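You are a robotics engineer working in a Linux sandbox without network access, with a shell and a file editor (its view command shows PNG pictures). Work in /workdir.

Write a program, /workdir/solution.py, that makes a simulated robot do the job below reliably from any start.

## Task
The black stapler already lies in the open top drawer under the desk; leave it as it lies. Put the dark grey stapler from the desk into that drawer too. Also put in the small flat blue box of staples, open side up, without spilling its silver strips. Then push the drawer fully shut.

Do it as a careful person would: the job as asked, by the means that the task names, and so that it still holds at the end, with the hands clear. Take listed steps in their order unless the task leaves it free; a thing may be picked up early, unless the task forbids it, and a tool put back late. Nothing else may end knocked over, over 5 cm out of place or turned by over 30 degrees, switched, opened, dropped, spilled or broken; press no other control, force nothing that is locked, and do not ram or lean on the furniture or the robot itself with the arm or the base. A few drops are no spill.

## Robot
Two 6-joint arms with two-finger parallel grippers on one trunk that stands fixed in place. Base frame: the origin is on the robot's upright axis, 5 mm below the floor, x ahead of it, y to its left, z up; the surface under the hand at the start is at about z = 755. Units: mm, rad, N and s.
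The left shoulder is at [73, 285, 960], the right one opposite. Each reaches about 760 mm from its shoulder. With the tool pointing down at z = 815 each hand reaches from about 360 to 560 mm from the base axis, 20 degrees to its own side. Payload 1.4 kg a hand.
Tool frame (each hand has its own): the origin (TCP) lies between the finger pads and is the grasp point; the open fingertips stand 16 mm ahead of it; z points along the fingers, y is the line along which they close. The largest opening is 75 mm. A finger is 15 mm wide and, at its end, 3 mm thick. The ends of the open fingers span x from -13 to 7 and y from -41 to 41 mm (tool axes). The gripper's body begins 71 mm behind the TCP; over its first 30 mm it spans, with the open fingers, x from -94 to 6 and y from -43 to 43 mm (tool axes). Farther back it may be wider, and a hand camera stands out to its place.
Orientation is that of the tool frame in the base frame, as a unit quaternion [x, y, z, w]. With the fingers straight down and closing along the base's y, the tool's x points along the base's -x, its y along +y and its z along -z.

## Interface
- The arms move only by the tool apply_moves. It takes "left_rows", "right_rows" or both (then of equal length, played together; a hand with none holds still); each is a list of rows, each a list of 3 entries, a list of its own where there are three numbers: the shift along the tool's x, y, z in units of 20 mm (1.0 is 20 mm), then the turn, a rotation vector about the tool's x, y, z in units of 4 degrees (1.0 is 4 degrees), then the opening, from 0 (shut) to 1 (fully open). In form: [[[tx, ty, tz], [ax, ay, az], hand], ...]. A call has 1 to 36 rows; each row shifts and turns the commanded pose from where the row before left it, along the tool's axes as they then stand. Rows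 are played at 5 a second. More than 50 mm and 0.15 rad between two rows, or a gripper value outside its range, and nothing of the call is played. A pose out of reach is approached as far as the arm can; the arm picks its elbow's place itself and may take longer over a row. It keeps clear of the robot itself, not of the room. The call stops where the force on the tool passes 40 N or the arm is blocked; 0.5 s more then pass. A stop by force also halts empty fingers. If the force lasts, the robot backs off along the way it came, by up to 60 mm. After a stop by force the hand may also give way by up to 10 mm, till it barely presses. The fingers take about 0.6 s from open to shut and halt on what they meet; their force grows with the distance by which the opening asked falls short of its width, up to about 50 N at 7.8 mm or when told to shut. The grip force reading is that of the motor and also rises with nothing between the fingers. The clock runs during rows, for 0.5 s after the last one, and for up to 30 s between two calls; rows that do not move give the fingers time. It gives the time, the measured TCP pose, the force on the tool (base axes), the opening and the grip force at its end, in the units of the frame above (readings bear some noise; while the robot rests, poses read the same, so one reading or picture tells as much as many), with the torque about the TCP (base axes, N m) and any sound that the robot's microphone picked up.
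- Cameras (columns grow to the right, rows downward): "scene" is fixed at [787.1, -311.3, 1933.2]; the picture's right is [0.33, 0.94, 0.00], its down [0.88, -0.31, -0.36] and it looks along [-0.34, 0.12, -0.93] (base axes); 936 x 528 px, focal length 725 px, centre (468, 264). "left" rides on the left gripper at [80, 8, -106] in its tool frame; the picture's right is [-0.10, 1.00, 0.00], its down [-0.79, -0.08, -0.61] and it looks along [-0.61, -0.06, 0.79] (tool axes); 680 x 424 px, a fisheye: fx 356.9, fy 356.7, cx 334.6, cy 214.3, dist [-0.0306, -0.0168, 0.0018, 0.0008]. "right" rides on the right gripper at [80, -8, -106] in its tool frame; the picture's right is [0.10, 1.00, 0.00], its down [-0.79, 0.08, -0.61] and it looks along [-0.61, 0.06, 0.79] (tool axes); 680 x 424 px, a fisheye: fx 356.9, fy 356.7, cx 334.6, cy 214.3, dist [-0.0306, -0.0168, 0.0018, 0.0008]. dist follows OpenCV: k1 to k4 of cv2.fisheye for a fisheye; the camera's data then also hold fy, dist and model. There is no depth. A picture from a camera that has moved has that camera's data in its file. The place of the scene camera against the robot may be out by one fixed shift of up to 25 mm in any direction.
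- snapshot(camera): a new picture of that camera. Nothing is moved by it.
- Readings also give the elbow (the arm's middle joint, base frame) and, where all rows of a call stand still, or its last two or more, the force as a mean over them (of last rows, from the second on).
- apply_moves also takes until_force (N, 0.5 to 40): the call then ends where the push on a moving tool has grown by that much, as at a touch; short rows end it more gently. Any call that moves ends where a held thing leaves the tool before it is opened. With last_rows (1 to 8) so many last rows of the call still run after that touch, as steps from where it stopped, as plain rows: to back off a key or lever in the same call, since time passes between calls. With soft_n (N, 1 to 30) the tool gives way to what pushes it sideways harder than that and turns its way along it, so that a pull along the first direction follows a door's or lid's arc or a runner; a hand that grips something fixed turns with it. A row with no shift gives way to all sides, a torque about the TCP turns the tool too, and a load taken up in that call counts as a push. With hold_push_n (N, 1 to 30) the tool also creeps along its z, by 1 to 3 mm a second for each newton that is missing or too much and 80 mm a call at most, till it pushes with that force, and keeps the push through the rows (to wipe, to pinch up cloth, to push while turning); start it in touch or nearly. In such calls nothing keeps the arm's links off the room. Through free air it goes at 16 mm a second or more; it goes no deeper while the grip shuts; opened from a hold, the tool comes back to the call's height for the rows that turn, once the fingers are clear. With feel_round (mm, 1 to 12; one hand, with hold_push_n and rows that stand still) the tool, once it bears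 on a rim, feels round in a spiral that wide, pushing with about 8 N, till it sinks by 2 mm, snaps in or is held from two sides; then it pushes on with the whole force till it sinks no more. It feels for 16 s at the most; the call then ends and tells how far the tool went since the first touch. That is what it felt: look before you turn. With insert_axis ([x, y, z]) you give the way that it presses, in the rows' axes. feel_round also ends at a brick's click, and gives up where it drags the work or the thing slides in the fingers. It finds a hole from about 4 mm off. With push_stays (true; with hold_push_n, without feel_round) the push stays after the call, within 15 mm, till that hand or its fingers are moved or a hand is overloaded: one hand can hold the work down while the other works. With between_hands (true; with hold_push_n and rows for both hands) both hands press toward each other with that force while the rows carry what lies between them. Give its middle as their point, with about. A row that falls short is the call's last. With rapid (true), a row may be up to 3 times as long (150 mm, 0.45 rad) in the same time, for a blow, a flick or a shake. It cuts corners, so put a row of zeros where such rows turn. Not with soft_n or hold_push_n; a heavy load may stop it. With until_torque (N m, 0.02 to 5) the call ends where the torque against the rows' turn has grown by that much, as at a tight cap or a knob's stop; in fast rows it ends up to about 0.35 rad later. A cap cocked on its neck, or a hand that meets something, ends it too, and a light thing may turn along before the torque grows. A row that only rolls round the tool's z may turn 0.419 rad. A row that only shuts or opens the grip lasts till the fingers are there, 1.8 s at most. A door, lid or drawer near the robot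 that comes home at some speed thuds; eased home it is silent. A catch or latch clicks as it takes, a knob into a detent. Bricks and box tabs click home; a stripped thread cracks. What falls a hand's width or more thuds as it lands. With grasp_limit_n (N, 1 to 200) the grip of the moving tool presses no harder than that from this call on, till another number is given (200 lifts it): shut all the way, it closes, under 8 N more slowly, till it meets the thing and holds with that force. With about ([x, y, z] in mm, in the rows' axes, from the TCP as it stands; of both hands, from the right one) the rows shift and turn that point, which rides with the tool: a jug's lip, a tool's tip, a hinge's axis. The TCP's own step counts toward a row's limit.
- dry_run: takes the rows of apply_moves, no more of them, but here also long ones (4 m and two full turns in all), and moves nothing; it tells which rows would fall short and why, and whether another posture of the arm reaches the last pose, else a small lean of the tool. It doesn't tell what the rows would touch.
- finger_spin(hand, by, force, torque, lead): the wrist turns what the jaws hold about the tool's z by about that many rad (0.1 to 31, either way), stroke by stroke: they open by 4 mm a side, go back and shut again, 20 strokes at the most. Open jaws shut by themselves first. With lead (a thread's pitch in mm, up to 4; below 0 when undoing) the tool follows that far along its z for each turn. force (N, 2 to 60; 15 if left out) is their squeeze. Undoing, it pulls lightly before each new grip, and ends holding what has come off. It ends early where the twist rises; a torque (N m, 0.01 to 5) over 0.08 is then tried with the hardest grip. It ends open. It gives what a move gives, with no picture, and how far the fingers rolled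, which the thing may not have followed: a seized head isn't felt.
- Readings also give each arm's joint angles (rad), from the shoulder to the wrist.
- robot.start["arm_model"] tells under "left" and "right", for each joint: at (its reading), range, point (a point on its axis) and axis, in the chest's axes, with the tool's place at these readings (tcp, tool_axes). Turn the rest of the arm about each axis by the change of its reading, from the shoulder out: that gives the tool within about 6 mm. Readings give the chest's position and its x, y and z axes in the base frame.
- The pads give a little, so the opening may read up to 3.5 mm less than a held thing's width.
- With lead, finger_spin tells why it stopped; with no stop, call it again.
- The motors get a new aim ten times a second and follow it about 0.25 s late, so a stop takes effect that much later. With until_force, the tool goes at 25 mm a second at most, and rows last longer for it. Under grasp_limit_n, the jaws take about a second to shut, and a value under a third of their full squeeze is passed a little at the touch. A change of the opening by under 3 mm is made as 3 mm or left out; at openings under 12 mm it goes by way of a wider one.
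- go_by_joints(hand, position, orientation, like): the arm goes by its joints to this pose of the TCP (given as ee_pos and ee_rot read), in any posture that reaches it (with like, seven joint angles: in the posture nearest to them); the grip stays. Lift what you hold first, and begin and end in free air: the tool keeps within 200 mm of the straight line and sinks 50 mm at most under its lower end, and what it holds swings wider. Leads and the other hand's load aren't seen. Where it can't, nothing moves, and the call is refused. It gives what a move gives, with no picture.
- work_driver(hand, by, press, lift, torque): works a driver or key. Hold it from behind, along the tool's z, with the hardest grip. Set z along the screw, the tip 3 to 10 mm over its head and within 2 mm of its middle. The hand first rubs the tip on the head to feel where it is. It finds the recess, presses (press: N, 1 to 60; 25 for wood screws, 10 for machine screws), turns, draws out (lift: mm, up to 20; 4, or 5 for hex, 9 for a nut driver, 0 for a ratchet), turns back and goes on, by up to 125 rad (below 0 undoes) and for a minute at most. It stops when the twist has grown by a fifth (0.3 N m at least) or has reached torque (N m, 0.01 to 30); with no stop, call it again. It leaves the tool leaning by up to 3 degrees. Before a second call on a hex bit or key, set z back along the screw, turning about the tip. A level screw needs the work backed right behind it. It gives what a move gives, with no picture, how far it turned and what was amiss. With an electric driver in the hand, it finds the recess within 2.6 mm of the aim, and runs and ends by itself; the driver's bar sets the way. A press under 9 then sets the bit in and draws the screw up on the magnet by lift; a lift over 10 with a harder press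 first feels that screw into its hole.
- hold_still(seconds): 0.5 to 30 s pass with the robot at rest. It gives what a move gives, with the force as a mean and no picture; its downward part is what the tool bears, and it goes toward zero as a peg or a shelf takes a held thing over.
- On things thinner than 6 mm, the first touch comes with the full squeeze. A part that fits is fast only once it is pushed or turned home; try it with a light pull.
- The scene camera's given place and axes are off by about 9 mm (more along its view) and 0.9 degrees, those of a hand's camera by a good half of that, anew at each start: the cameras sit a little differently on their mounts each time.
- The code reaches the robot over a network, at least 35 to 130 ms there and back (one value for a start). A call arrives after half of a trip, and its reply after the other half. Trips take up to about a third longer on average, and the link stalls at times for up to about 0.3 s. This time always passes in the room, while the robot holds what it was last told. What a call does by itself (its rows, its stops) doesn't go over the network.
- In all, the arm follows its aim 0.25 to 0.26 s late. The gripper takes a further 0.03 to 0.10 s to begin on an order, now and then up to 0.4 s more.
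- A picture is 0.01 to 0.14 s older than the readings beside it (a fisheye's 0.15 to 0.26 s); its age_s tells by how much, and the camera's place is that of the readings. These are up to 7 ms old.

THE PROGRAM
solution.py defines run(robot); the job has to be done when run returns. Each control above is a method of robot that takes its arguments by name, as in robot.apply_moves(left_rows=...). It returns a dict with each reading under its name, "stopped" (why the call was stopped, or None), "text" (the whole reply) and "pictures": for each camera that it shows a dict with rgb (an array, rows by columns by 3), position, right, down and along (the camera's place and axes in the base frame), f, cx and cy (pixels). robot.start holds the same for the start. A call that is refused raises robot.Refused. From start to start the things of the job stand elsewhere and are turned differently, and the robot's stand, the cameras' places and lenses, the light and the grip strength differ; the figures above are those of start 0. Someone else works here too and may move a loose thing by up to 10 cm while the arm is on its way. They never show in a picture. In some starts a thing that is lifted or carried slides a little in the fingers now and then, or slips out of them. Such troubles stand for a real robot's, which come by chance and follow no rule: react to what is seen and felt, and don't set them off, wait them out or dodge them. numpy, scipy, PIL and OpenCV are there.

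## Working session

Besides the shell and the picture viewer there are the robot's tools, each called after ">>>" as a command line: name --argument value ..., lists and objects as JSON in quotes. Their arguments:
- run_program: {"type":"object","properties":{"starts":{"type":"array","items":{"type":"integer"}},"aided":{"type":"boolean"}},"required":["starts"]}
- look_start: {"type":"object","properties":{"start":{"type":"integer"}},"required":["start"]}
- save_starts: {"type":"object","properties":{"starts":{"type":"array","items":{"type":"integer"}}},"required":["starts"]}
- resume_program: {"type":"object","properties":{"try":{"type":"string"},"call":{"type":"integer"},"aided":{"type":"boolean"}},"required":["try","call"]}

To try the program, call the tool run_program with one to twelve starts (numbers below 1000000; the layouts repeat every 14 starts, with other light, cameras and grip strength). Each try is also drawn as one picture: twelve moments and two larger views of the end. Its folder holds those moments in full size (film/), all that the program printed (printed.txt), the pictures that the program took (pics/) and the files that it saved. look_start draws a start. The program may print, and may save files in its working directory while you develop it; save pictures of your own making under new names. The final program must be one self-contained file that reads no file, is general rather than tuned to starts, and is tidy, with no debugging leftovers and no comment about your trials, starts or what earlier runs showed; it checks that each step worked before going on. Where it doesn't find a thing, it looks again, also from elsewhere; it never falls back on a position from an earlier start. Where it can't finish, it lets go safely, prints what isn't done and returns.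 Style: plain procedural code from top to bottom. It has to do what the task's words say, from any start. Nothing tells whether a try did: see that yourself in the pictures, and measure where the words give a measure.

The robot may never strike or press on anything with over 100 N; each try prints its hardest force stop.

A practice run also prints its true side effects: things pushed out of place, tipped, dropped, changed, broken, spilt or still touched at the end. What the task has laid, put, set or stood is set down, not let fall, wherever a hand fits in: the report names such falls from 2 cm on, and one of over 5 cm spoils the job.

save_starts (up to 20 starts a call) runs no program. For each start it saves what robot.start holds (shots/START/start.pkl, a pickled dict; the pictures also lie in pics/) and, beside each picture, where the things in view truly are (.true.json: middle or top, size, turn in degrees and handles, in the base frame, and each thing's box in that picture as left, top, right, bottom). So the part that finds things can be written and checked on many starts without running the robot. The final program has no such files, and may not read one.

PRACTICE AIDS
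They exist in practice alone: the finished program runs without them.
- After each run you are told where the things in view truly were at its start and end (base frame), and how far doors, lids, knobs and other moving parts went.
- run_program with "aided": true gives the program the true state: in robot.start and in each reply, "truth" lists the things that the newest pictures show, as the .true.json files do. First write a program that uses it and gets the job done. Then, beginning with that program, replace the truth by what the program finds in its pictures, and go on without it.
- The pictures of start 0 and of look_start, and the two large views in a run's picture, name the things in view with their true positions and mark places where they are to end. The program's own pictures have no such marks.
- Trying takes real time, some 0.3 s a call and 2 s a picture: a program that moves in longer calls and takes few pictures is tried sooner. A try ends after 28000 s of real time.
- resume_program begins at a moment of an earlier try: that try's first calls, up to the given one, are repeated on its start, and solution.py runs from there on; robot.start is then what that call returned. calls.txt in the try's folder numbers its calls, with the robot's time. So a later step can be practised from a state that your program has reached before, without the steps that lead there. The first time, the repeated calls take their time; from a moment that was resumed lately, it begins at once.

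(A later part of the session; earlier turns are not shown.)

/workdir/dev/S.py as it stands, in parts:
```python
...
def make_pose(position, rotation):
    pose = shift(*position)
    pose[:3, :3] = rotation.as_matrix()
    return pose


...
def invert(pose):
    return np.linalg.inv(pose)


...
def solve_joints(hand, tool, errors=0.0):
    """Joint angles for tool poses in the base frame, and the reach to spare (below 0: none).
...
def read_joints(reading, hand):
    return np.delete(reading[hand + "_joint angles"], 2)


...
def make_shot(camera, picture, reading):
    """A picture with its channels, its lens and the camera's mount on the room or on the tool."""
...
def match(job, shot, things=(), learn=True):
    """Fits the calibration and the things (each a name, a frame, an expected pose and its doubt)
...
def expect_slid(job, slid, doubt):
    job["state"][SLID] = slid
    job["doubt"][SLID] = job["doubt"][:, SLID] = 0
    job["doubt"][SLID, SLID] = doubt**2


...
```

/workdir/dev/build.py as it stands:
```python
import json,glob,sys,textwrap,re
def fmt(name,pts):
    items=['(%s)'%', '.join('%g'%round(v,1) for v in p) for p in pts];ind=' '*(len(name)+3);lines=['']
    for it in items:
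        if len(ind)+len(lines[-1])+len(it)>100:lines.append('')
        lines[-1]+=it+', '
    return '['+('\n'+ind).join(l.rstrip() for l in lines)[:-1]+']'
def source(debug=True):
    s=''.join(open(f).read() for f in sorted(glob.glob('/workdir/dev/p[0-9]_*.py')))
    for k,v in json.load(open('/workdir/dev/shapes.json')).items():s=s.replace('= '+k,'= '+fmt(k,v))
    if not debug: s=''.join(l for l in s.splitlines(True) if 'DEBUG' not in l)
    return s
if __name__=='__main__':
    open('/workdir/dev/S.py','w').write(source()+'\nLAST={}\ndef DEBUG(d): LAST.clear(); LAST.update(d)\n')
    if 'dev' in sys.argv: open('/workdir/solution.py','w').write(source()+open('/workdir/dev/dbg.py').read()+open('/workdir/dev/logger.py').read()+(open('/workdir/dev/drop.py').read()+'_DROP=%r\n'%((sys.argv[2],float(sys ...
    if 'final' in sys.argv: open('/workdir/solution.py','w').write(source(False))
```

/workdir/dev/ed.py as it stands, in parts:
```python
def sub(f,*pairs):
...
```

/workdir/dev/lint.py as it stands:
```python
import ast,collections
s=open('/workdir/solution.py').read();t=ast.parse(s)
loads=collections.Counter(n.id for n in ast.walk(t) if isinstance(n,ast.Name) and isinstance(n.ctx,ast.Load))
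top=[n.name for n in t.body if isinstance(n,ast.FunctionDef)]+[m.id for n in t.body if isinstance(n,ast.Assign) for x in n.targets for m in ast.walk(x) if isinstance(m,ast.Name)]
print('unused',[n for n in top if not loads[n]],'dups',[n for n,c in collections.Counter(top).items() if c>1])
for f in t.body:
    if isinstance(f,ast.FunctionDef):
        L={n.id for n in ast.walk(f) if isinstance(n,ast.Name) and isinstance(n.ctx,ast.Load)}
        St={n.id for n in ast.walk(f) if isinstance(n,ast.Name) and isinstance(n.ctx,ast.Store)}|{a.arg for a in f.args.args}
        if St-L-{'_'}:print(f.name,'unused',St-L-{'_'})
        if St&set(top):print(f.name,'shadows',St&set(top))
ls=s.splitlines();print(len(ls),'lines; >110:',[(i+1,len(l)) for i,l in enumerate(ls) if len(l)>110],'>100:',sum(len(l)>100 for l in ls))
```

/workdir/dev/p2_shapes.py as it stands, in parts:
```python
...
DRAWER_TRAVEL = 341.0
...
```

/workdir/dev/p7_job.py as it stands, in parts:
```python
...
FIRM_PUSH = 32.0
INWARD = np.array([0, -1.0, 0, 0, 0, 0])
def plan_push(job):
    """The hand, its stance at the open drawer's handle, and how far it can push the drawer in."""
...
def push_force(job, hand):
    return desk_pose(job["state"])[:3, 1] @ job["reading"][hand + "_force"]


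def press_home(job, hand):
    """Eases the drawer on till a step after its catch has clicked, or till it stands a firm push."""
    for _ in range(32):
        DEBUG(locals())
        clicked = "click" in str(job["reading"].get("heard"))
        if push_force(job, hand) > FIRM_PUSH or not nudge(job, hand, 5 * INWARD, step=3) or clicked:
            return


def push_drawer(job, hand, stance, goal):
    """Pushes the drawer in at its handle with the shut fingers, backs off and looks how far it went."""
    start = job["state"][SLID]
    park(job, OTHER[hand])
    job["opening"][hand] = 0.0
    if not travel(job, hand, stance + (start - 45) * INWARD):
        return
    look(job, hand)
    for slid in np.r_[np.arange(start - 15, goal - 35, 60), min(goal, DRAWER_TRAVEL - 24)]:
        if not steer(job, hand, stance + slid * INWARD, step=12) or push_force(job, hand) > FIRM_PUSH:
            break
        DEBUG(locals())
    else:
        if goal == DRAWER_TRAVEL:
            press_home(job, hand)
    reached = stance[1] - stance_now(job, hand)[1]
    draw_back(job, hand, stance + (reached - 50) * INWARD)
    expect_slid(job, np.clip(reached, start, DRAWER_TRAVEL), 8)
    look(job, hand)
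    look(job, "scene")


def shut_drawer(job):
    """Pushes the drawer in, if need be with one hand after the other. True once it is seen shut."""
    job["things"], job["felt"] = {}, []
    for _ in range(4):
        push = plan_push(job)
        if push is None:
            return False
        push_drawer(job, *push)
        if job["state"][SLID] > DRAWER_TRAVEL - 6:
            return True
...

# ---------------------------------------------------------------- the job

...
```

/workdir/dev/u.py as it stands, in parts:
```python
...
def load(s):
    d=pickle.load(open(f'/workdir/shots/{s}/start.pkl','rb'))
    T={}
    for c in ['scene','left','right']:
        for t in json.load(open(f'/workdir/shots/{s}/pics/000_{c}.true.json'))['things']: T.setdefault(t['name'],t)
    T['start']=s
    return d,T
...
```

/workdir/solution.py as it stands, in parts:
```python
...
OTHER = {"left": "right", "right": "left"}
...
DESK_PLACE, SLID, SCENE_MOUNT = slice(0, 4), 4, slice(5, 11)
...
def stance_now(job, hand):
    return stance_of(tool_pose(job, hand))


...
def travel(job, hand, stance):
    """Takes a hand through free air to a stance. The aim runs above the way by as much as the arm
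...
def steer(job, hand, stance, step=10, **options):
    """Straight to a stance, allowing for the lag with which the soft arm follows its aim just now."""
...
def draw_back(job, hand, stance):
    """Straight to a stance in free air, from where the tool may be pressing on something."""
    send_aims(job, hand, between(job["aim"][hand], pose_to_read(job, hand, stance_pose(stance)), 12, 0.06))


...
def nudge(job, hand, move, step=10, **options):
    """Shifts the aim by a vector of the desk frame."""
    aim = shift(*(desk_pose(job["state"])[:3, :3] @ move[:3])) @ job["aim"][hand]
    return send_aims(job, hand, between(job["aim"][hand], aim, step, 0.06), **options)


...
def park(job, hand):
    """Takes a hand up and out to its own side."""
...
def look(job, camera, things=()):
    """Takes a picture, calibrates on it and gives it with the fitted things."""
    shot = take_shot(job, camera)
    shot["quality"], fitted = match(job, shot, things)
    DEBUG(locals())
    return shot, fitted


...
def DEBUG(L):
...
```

```bash
cd /workdir/dev; sed -n 345,362p p3_vision.py; sed -n 22,62p p2_shapes.py; cat > t_shut.py <<'E'
from u import *
import S,glob
L=pickle.load(open('../runs/022_start305/log.pkl','rb'))
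st=L[0][2];base=dict(L[72][2])
mount={h:S.make_shot(h,st['pictures'][h],st)['mount'] for h in S.HANDS}
def shot(n,reading):
    f='../runs/021_start305/pics/'+n;p=json.load(open(f+'.json'));p['rgb']=cv2.imread(f+'.png')[...,::-1];h=n.split('_')[1]
    if h!='scene':
        T=S.make_pose(p['position'],Rot.from_matrix(np.array([p['right'],p['down'],p['along']]).T))@S.invert(mount[h])
        reading[h+'_joint angles']=np.insert(S.solve_joints(h,T)[0],2,0);reading[h+'_finger_gap']=0
    return S.make_shot(h,p,dict(reading))
for guess in (315,325,333,341):
    d=L[73][2]['dbg'];job={'state':d['state'].copy(),'doubt':d['doubt'].copy(),'first joints':{h:S.read_joints(st,h) for h in S.HANDS}};r=dict(base);out=[]
    for n in '087_left * 103_left 104_scene P 108_right * 147_right 148_scene 150_right * 188_right 189_scene'.split():
        if n=='*':S.expect_slid(job,guess,8);out.append('|');continue
        if n=='P':r['left_joint angles']=L[88][2]['left_joint angles'];continue
        q,_=S.match(job,shot(n,r));out.append('%s q%.2f %.0f±%.1f'%(n[4],q,job['state'][4],job['doubt'][4,4]**.5))
    print(guess,' '.join(out))
E
OMP_NUM_THREADS=1 python3 t_shut.py; for f in ../runs/0{17,19,20}_*/out.txt; do echo -n "${f:8:12} "; tac $f | grep -m4 "look\| push\|click" | tac | sed 's/ \[\]//; s/^[0-9]* *//' | cut -c1-60| tr '\n' ';'; echo; done
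```

```text
        mine, move = edges["body"] == k, values[STATE_SIZE + 6:].reshape(-1, 6)[k]
        slack = max(1.5, 1.8 * shot["focal"][0] / length(views[k][:3, 3]))
        offset, found = find_edges(shot, rows_of(edges, mine), slack + 1.5)
        on_edge[mine] = found & (abs(offset) < slack)
        corners = project(shot, apply(views[k], CORNERS[thing["name"]])).astype(np.float32)
        whole = cv2.arcLength(cv2.convexHull(corners), True) / 5
        fitted.append({**thing, "pose": thing["pose"] @ from_vector(move),
                       "found": share_found(thing["name"], rows_of(edges, mine), on_edge[mine]),
                       "in view": mine.sum() / whole})
    if learn and quality > 0.55:
        job["state"] = values[:STATE_SIZE]
        job["doubt"] = np.linalg.inv(sureness)[:STATE_SIZE, :STATE_SIZE] + np.diag(DRIFT**2)
    shot["view"] = views[len(things)]
    DEBUG(locals())
    return quality, fitted


def share_found(name, edges, on_edge):
GREY, WOOD, RED, EITHER_WAY, WARMTH = range(5)

DESK_TOP, DESK_EDGE, DESK_END = 280.0, -166.2, 212.5
CABINET_TOP, CABINET_FRONT = 149.2, -145.9
DRAWER_HALF, DRAWER_FRONT, WALL_TOP, FRONT_TOP = 145.6, 168.0, 92.8, 123.7
HANDLE_FRONT, HANDLE_TOP, HANDLE_BOTTOM = 228.0, 92.4, 82.0
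DRAWER_TRAVEL = 341.0

# The bare part of the top, the whole top, its apron, and the cabinet over and under the drawer.
DESK = [solid(block((-550, DESK_END), (-480, DESK_EDGE), (DESK_TOP - 0.2, DESK_TOP)), (GREY, 1), "top"),
        solid(block((-900, DESK_END), (-800, DESK_EDGE), (DESK_TOP - 0.2, DESK_TOP)), None, "top"),
        solid(block((-900, DESK_END - 3), (-800, DESK_EDGE - 3), (210, DESK_TOP - 4))),
        solid(block((-198.2, 204.5), (-240, CABINET_FRONT), (131.2, CABINET_TOP)), (WOOD, 1), "wood"),
        solid(block((-198, 203), (-162, CABINET_FRONT), (-400, -28)), None, "wood")]
# The front, the handle, the rims of the two sides, the sides themselves and the floor.
DRAWER = [solid(block((-198.1, 203), (179.7, 195), (-25.2, FRONT_TOP)), (WOOD, 1), "wood"),
          solid(block((-85.1, 76.7), (216.6, 228.6), (HANDLE_BOTTOM, HANDLE_TOP)), (GREY, 1)),
          solid(block((147.5, 159.8), (-200, 179), (WALL_TOP - 0.2, WALL_TOP)), (GREY, 1)),
          solid(block((-157.9, -DRAWER_HALF), (-200, 179), (WALL_TOP - 0.2, WALL_TOP)), (GREY, 1)),
          solid(block((150, 157), (-200, 176), (-15, WALL_TOP - 4))),
          solid(block((-155, -148), (-200, 176), (-15, WALL_TOP - 4))),
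          solid(block((-165, 167), (-200, 176), (-20, -5)))]

FINGER_TIP = FINGER_TIP_
FINGER_ROOT = FINGER_ROOT_
FINGERS = {side: [solid(np.array(FINGER_TIP) * [1, side, 1], (GREY, -1), "hand"),
                  solid(np.array(FINGER_ROOT) * [1, side, 1], (GREY, -1), "hand"),
                  solid(np.array(block((-70, 4), (0, 33), (-75, -52))) * [1, side, 1], None, "hand")]
           for side in (1, -1)}
PALM = [solid(block((-94, 8), (-60, 60), (-110, -66)), None, "hand")]

# The things have their origin in the middle of their underside and x along their length.
STAPLER_BASE = STAPLER_BASE_
STAPLER_LEVER = STAPLER_LEVER_
STAPLER_FORMS = {"stapler": np.eye(4),
                 "stapler on its left side": shift(0, -29, 21) @ turn("x", -np.pi / 2),
                 "stapler on its right side": shift(0, 29, 21) @ turn("x", np.pi / 2),
                 "black stapler": np.diag([0.86, 0.8, 0.92, 1])}
SHAPES = {name: [solid(apply(form, mirrored(STAPLER_LEVER)), (EITHER_WAY, -1), name),
                 solid(apply(form, mirrored(STAPLER_BASE)), (RED, -1), name)]
          for name, form in STAPLER_FORMS.items()}
315 l q0.70 -0±1.8 | l q0.75 332±2.2 s q0.66 332±2.2 r q0.57 333±1.9 | r q0.51 315±8.0 s q0.44 315±8.0 r q0.53 315±8.0 | r q0.52 315±8.0 s q0.42 315±8.0
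325 l q0.70 -0±1.8 | l q0.75 333±2.2 s q0.68 333±2.2 r q0.57 334±1.9 | r q0.59 332±2.5 s q0.71 332±2.3 r q0.53 332±2.3 | r q0.58 333±2.4 s q0.71 333±2.3
333 l q0.70 -0±1.8 | l q0.75 333±2.2 s q0.68 333±2.3 r q0.57 334±1.9 | r q0.53 333±8.0 s q1.00 343±1.5 r q0.70 343±1.6 | r q0.51 333±8.0 s q1.00 343±1.5
341 l q0.70 -0±1.8 | l q0.75 334±2.2 s q0.68 334±2.3 r q0.57 334±2.0 | r q0.54 341±8.0 s q1.00 343±1.5 r q0.71 343±1.6 | r q0.52 341±8.0 s q1.00 343±1.5
017_start145 [call 94] heard click;push [-2.8, -95.7, 72.1, -79.7, 52.0, 2.2] F 1.4;look left q 0.71 slid 337.0;look scene q 0.98 slid 341.1;
017_start146 [call 122] heard click;push [-36.3, -101.6, 68.7, -71.3, 51.0, 0.1] F 6.7;look left q 0.68 slid 338.0;look scene q 1.00 slid 340.9;
017_start147 [call 86] heard click;push [-57.0, -102.5, 67.1, -60.4, 56.0, 0.2] F 5.8;look left q 0.76 slid 337.4;look scene q 0.97 slid 341.8;
017_start148 [call 95] heard click;push [-38.0, -102.9, 61.6, -50.0, 49.5, -0.3] F 2.8;look right q 0.67 slid 342.4;look scene q 1.00 slid 342.8;
017_start152 [call 149] heard click;push [1.5, -99.1, 66.9, -90.9, 50.9, 0.1] F 4.0;look left q 0.74 slid 339.1;look scene q 0.81 slid 338.5;
017_start157 [call 108] heard click;push [-18.2, -103.0, 61.2, -50.0, 48.2, 0.3] F 4.9;look right q 0.62 slid 342.4;look scene q 0.98 slid 343.9;
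019_start203 [call 92] heard click;push [3.4, -102.1, 62.1, -50.2, 49.7, 0.1] F 2.9;look right q 0.67 slid 342.8;look scene q 1.00 slid 341.1;
019_start214 [call 167] heard click;push [-23.4, -104.4, 64.7, -71.5, 50.2, -0.8] F 1.3;look left q 0.71 slid 341.2;look scene q 0.84 slid 342.4;
019_start216 [call 89] heard click;push [-38.1, -101.4, 68.3, -71.8, 51.4, 0.4] F 2.0;look left q 0.78 slid 340.8;look scene q 0.99 slid 342.3;
019_start217 [call 81] heard click;push [-51.0, -103.6, 71.8, -60.4, 57.1, 0.2] F 2.3;look left q 0.66 slid 340.4;look scene q 0.74 slid 338.7;
019_start223 [call 88] heard click;push [-24.4, -101.8, 73.4, -79.9, 51.8, 1.9] F 8.2;look left q 0.69 slid 337.1;look scene q 0.99 slid 340.9;
019_start231 [call 90] heard click;push [-58.6, -98.3, 63.4, -61.0, 55.3, -0.1] F 2.9;look left q 0.70 slid 337.6;look scene q 0.97 slid 340.1;
020_start214 [call 117] heard click;push [-15.6, -103.1, 67.5, -70.8, 51.0, 0.4] F 3.9;look left q 0.70 slid 341.3;look scene q 0.82 slid 342.1;
020_start216 [call 90] heard click;push [-43.0, -97.4, 64.0, -71.9, 50.6, -0.9] F 3.8;look left q 0.78 slid 339.7;look scene q 0.99 slid 341.8;
020_start222 [call 141] heard click;push [1.9, -94.3, 63.8, -90.8, 50.4, 0.1] F 3.2;look left q 0.69 slid 340.0;look scene q 1.00 slid 340.9;
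020_start228 [call 116] heard click;push [-15.7, -102.7, 66.8, -71.2, 51.0, 0.2] F 4.8;look left q 0.78 slid 341.4;look scene q 0.93 slid 342.7;
020_start230 [call 118] heard click;push [-33.2, -102.7, 68.4, -71.2, 51.8, 0.3] F 4.9;look left q 0.82 slid 341.0;look scene q 0.78 slid 338.8;
020_start236 [call 91] heard click;push [4.9, -96.9, 60.3, -89.7, 48.6, 0.1] F 1.5;look left q 0.63 slid 342.2;look scene q 0.96 slid 343.2;
```

```bash
cd /workdir/dev; for f in ../runs/0{15,16,17,19,20}_*/out.txt; do grep " push " $f | awk '{if($NF>m)m=$NF} END{printf "%d ", m}'; done; echo; grep -L "heard click" ../runs/0{15,16,17,19,20}_*/out.txt; grep -h "heard" ../runs/0{15,16,17,19,20}_*/out.txt | sed 's/.*\] //' | sort | uniq -c; ls -d ../runs/0{15,16,17,19,20}_* | wc -l
python3 - <<'E'
from ed import sub
sub('p7_job.py',('def press_home','# ---------------------------------------------------------------- the job'),'''def press_home(job, hand):
    """Eases the drawer on till a step after its catch has clicked, or till it stands a firm push.
    True if it has clicked."""
    for _ in range(32):
        DEBUG(locals())
        clicked = "click" in str(job["reading"].get("heard"))
        if push_force(job, hand) > FIRM_PUSH or not nudge(job, hand, 5 * INWARD, step=3) or clicked:
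            return clicked
    return False


def push_drawer(job, hand, stance, goal):
    """Pushes the drawer in at its handle with the shut fingers, backs off and looks how far it went.
    True if it is seen shut, for which the pictures must agree more closely if no click was heard."""
    start, clicked = job["state"][SLID], False
    park(job, OTHER[hand])
    job["opening"][hand] = 0.0
    if not travel(job, hand, stance + (start - 45) * INWARD):
        return False
    look(job, hand)
    for slid in np.r_[np.arange(start - 15, goal - 35, 60), min(goal, DRAWER_TRAVEL - 24)]:
        if not steer(job, hand, stance + slid * INWARD, step=12) or push_force(job, hand) > FIRM_PUSH:
            break
        DEBUG(locals())
    else:
        clicked = goal == DRAWER_TRAVEL and press_home(job, hand)
    reached = stance[1] - stance_now(job, hand)[1]
    draw_back(job, hand, stance + (reached - 50) * INWARD)
    expect_slid(job, np.clip(reached, start, DRAWER_TRAVEL), 8)
    look(job, hand)
    look(job, "scene")
    return job["state"][SLID] > DRAWER_TRAVEL - (12 if clicked else 6)


def shut_drawer(job):
    """Pushes the drawer in, if need be with one hand after the other. True once it is shut."""
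    job["things"], job["felt"] = {}, []
    for _ in range(4):
        push = plan_push(job)
        if push is None:
            return False
        if push_drawer(job, *push):
            return True
    return False


''')
E
python3 build.py final; python3 lint.py; cp ../solution.py final_023.py; sed -n 1,22p p2_shapes.py; sed -n 62,103p p2_shapes.py; cat p4_find.py
```

```text
7 7 7 9 10 8 9 6 9 7 7 9 9 9 8 6 6 10 7 8 7 7 10 14 9 7 9 8 6 5 8 6 8 8 8 8 8 6 5 7 7 6 
     42 heard click
42
unused ['run'] dups ['SHAPES']
1589 lines; >110: [] >100: 44


# ---------------------------------------------------------------- shapes

def solid(points, contrast=None, group=None):
    """A convex body. Its contrast is the picture channel in which its outline shows and whether it is
    brighter (1) or darker (-1) than what is behind it. Bodies of one group merge in a picture."""
    points = np.array(points, float)
    faces = np.unique(ConvexHull(points).equations.round(5), axis=0)
    return {"points": points, "faces": faces, "contrast": contrast, "group": group}


def block(x, y, z):
    return list(itertools.product(x, y, z))


def mirrored(points):
    return np.r_[points, np.array(points) * [1, -1, 1]]


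# The channels of a picture. In EITHER_WAY an edge counts whichever side of it is brighter.
GREY, WOOD, RED, EITHER_WAY, WARMTH = range(5)
          for name, form in STAPLER_FORMS.items()}
SHAPES["box"] = [solid(block((-42, 42), (-32.7, 32.7), (0, 14)), (WARMTH, -1), "box")]
# What shines on a stapler tells how it lies: the label on its top or the side of its magazine.
LABEL = [(28.3 + 10.4 * np.cos(angle), 4.7 * np.sin(angle), z)
         for angle in np.arange(12) * np.pi / 6 for z in (57.2, 57.4)]
MAGAZINE = np.array([(x, y, z) for x, z in ((-41, 23.5), (-41, 27), (12, 34.5), (66, 34), (66, 24))
                     for y in (11.8, 12)])
MARKS = {name: solid(apply(form, np.array(points)), (GREY, 1))
         for (name, form), points in zip(STAPLER_FORMS.items(), (LABEL, MAGAZINE * [1, -1, 1], MAGAZINE))}
SHAPES.update({name: SHAPES[name] + [mark] for name, mark in MARKS.items()})
CORNERS = {name: np.concatenate([part["points"] for part in shape]) for name, shape in SHAPES.items()}
SIZE = {name: abs(corners).max(0) * [2, 2, 1] for name, corners in CORNERS.items()}

# Balls (x, y, z, radius) that cover the arm, in the frames that arm_frames gives.
UPPER_ARM_BALLS = np.array([(0, 0, z, 45) for z in range(0, 265, 44)], float)
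FOREARM_BALLS = np.array([(x, 0, 60, 42) for x in range(20, 246, 45)], float)
WRIST_BALLS = np.array([(0, 0, 0, 45), (40, 0, 45, 40), (74, 0, 65, 42), (74, 0, 0, 38)], float)
HAND_BALLS = np.array([(-44, 0, -125, 40), (89, -7, -118, 20), (89, 7, -118, 20)]
                      + [(x, 0, -122, 13) for x in (10, 35, 60)]
                      + [(x, y, -88, 19) for x in (-78, -44, -10) for y in (-28, 28)], float)
FINGER_BALLS = np.array([(0, 1, 9, 7), (-5, 1, -5, 11), (-4, 4, -24, 12), (-24, 4, -24, 12),
                         (-5, 7, -43, 14), (-42, 6, -44, 13), (-6, 10, -62, 15),
                         (-40, 10, -62, 15), (-76, 10, -64, 15)], float)
MAST_BALLS = np.array([(-50, 0, z, 35) for z in range(880, 1700, 40)], float)
CHEST = np.array([(-78, -433, 800), (166, 433, 861)], float)


def moved_balls(pose, balls):
    centres = apply(pose, balls[:, :3])
    return np.concatenate([centres, np.broadcast_to(balls[:, 3:], centres.shape[:-1] + (1,))], -1)


def finger_balls(gap):
    one = FINGER_BALLS + [0, gap / 2, 0, 0]
    return np.r_[one, one * [1, -1, 1, 1]]


def arm_balls(frames):
    """Balls over an arm and its hand, without the fingers."""
    shoulder, elbow, wrist, _, tool = frames
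    return np.concatenate([moved_balls(shoulder, UPPER_ARM_BALLS), moved_balls(elbow, FOREARM_BALLS),
                           moved_balls(wrist, WRIST_BALLS), moved_balls(tool, HAND_BALLS)], -2)


# ---------------------------------------------------------------- finding the things

# In the dim drawer less of an outline shows, so the share that has to be found has some leeway there.
ON_DESK = {"x": (-420, 200), "y": (-540, DESK_EDGE), "z": DESK_TOP, "leeway": 0.0}
IN_DRAWER = {"x": (-130, 130), "y": (-180, 155), "z": 0.0, "leeway": 0.15}
FORMS = {name: tuple(MARKS) if name in MARKS else (name,) for name in SHAPES}
LEAST_FOUND = {**dict.fromkeys(FORMS["stapler"], 0.78), "stapler": 0.76, "box": 0.9, "black stapler": 0.63}
LYING_DOUBT = np.array([8, 8, 0.3, 0.003, 0.003, 0.12])
HELD_DOUBT = np.array([6, 1, 5, 0.05, 0.12, 0.02])


def lying_thing(name, pose):
    return {"name": name, "frame": "desk", "pose": pose, "doubt": LYING_DOUBT}


def area_of(pose):
    return ON_DESK if pose[2, 3] > CABINET_TOP else IN_DRAWER


def likely_poses(job, shot, name, area):
    """The few places in an area where the thing's outline has the most edges under it."""
    tile, view, guesses = 60, shot["view"], []
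    tiles = grid(*(np.arange(low, high, tile) + tile / 2 for low, high in (area["x"], area["y"])))
    dx, dy = grid(np.arange(-tile / 2, tile / 2, 4), np.arange(-tile / 2, tile / 2, 4))
    middle = area["z"] + CORNERS[name][:, 2].mean()
    hull = {**SHAPES[name][0], "points": CORNERS[name]}
    for x, y in zip(*tiles):
        points = apply(view, np.c_[np.r_[x, x + dx], np.r_[y, y + dy], np.full(len(dx) + 1, middle)])
        pixels = project(shot, points)
        unhidden = robot_hits(job, shot, view, unit(points)) > length(points)
        if not (in_picture(shot, pixels) & unhidden).any():
            continue
        scale, offsets = shot["focal"][0] / length(points[0]), (pixels[1:] - pixels[0])[:, None]
        for yaw in np.radians(np.arange(0, 180 if name == "box" else 360, 15)):
            pose = shift(x, y, area["z"]) @ turn("z", yaw)
            _, rim, outward = silhouette(shot, hull, view @ pose, 8 * scale)
            support = edge_support(shot, hull["contrast"][0], outward, rim + offsets, 9 * scale)
            score = support.sum(1) / max(len(rim), 30)
            if name in MARKS:
                _, rim, outward = silhouette(shot, MARKS[name], view @ pose, 6 * scale)
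                support = edge_support(shot, GREY, -outward, rim + offsets, 9 * scale)
                score += support.sum(1) / max(len(rim), 16)
            guesses.append((score.max(), shift(dx[score.argmax()], dy[score.argmax()]) @ pose))
    chosen = []
    for score, pose in sorted(guesses, key=lambda guess: -guess[0]):
        if score < 0.4 or len(chosen) == 4:
            break
        if all(length(pose[:3, 3] - other[:3, 3]) > 30 or pose[:3, 0] @ other[:3, 0] < 0.5
               for other in chosen):
            chosen.append(pose)
    return chosen


def best_fit(job, shot, guesses):
    """The best of these guesses at a thing, fitted to the picture; None if none is good enough."""
    fits = [match(job, shot, [guess], learn=False)[1][0] for guess in guesses]
    DEBUG(locals())
    return max((fit for fit in fits if is_credible(job, fit)), key=lambda fit: fit["found"], default=None)


def is_credible(job, fit):
    """Whether enough of a fitted thing shows, and it lies where a thing can lie."""
    if fit["frame"] == "tool":
        return fit["found"] > 0.6
    name, pose, area = fit["name"], fit["pose"], area_of(fit["pose"])
    low, high = np.transpose([area["x"], area["y"]])
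    spine = np.array([(share * SIZE[name][0], 0, 5, 3) for share in (-0.3, 0, 0.3)])
    others = [thing_obstacle(other, place) for other, place in job["things"].items()
              if other not in FORMS[name]]
    return (fit["found"] > LEAST_FOUND[name] - area["leeway"] and fit["in view"] > 0.55
            and (low < pose[:2, 3]).all() and (pose[:2, 3] < high).all()
            and clearance(moved_balls(pose, spine), others).min() > 0)


def search(job, shot, name, areas):
    """A thing fitted to a matched picture: where it is expected or else in these areas, and once it
    has been lost, also lying on its side. None if the picture does not show it."""
    fit = best_fit(job, shot, [lying_thing(name, job["things"][name])]) if name in job["things"] else None
    for form in FORMS[name] if job["lost"] else [name]:
        if fit and fit["found"] > 0.88 - area_of(fit["pose"])["leeway"]:
            break
        poses = [pose for area in areas for pose in likely_poses(job, shot, form, area)]
        fit = best_fit(job, shot, [lying_thing(form, pose) for pose in poses] + ([fit] if fit else []))
    return fit


def silver_share(shot, pose):
    """The share of the box's inside that is bright with strips of staples."""
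    points = np.transpose(grid(np.arange(-40, 41), np.arange(-30, 31), (10,)))
    red = sample(shot["channels"][RED], project(shot, apply(shot["view"] @ pose, points)))
    dark, bright = np.percentile(red, (20, 90))
    return np.mean(red > max(np.sqrt((dark + 3) * bright), 1.3 * dark + 10))
```

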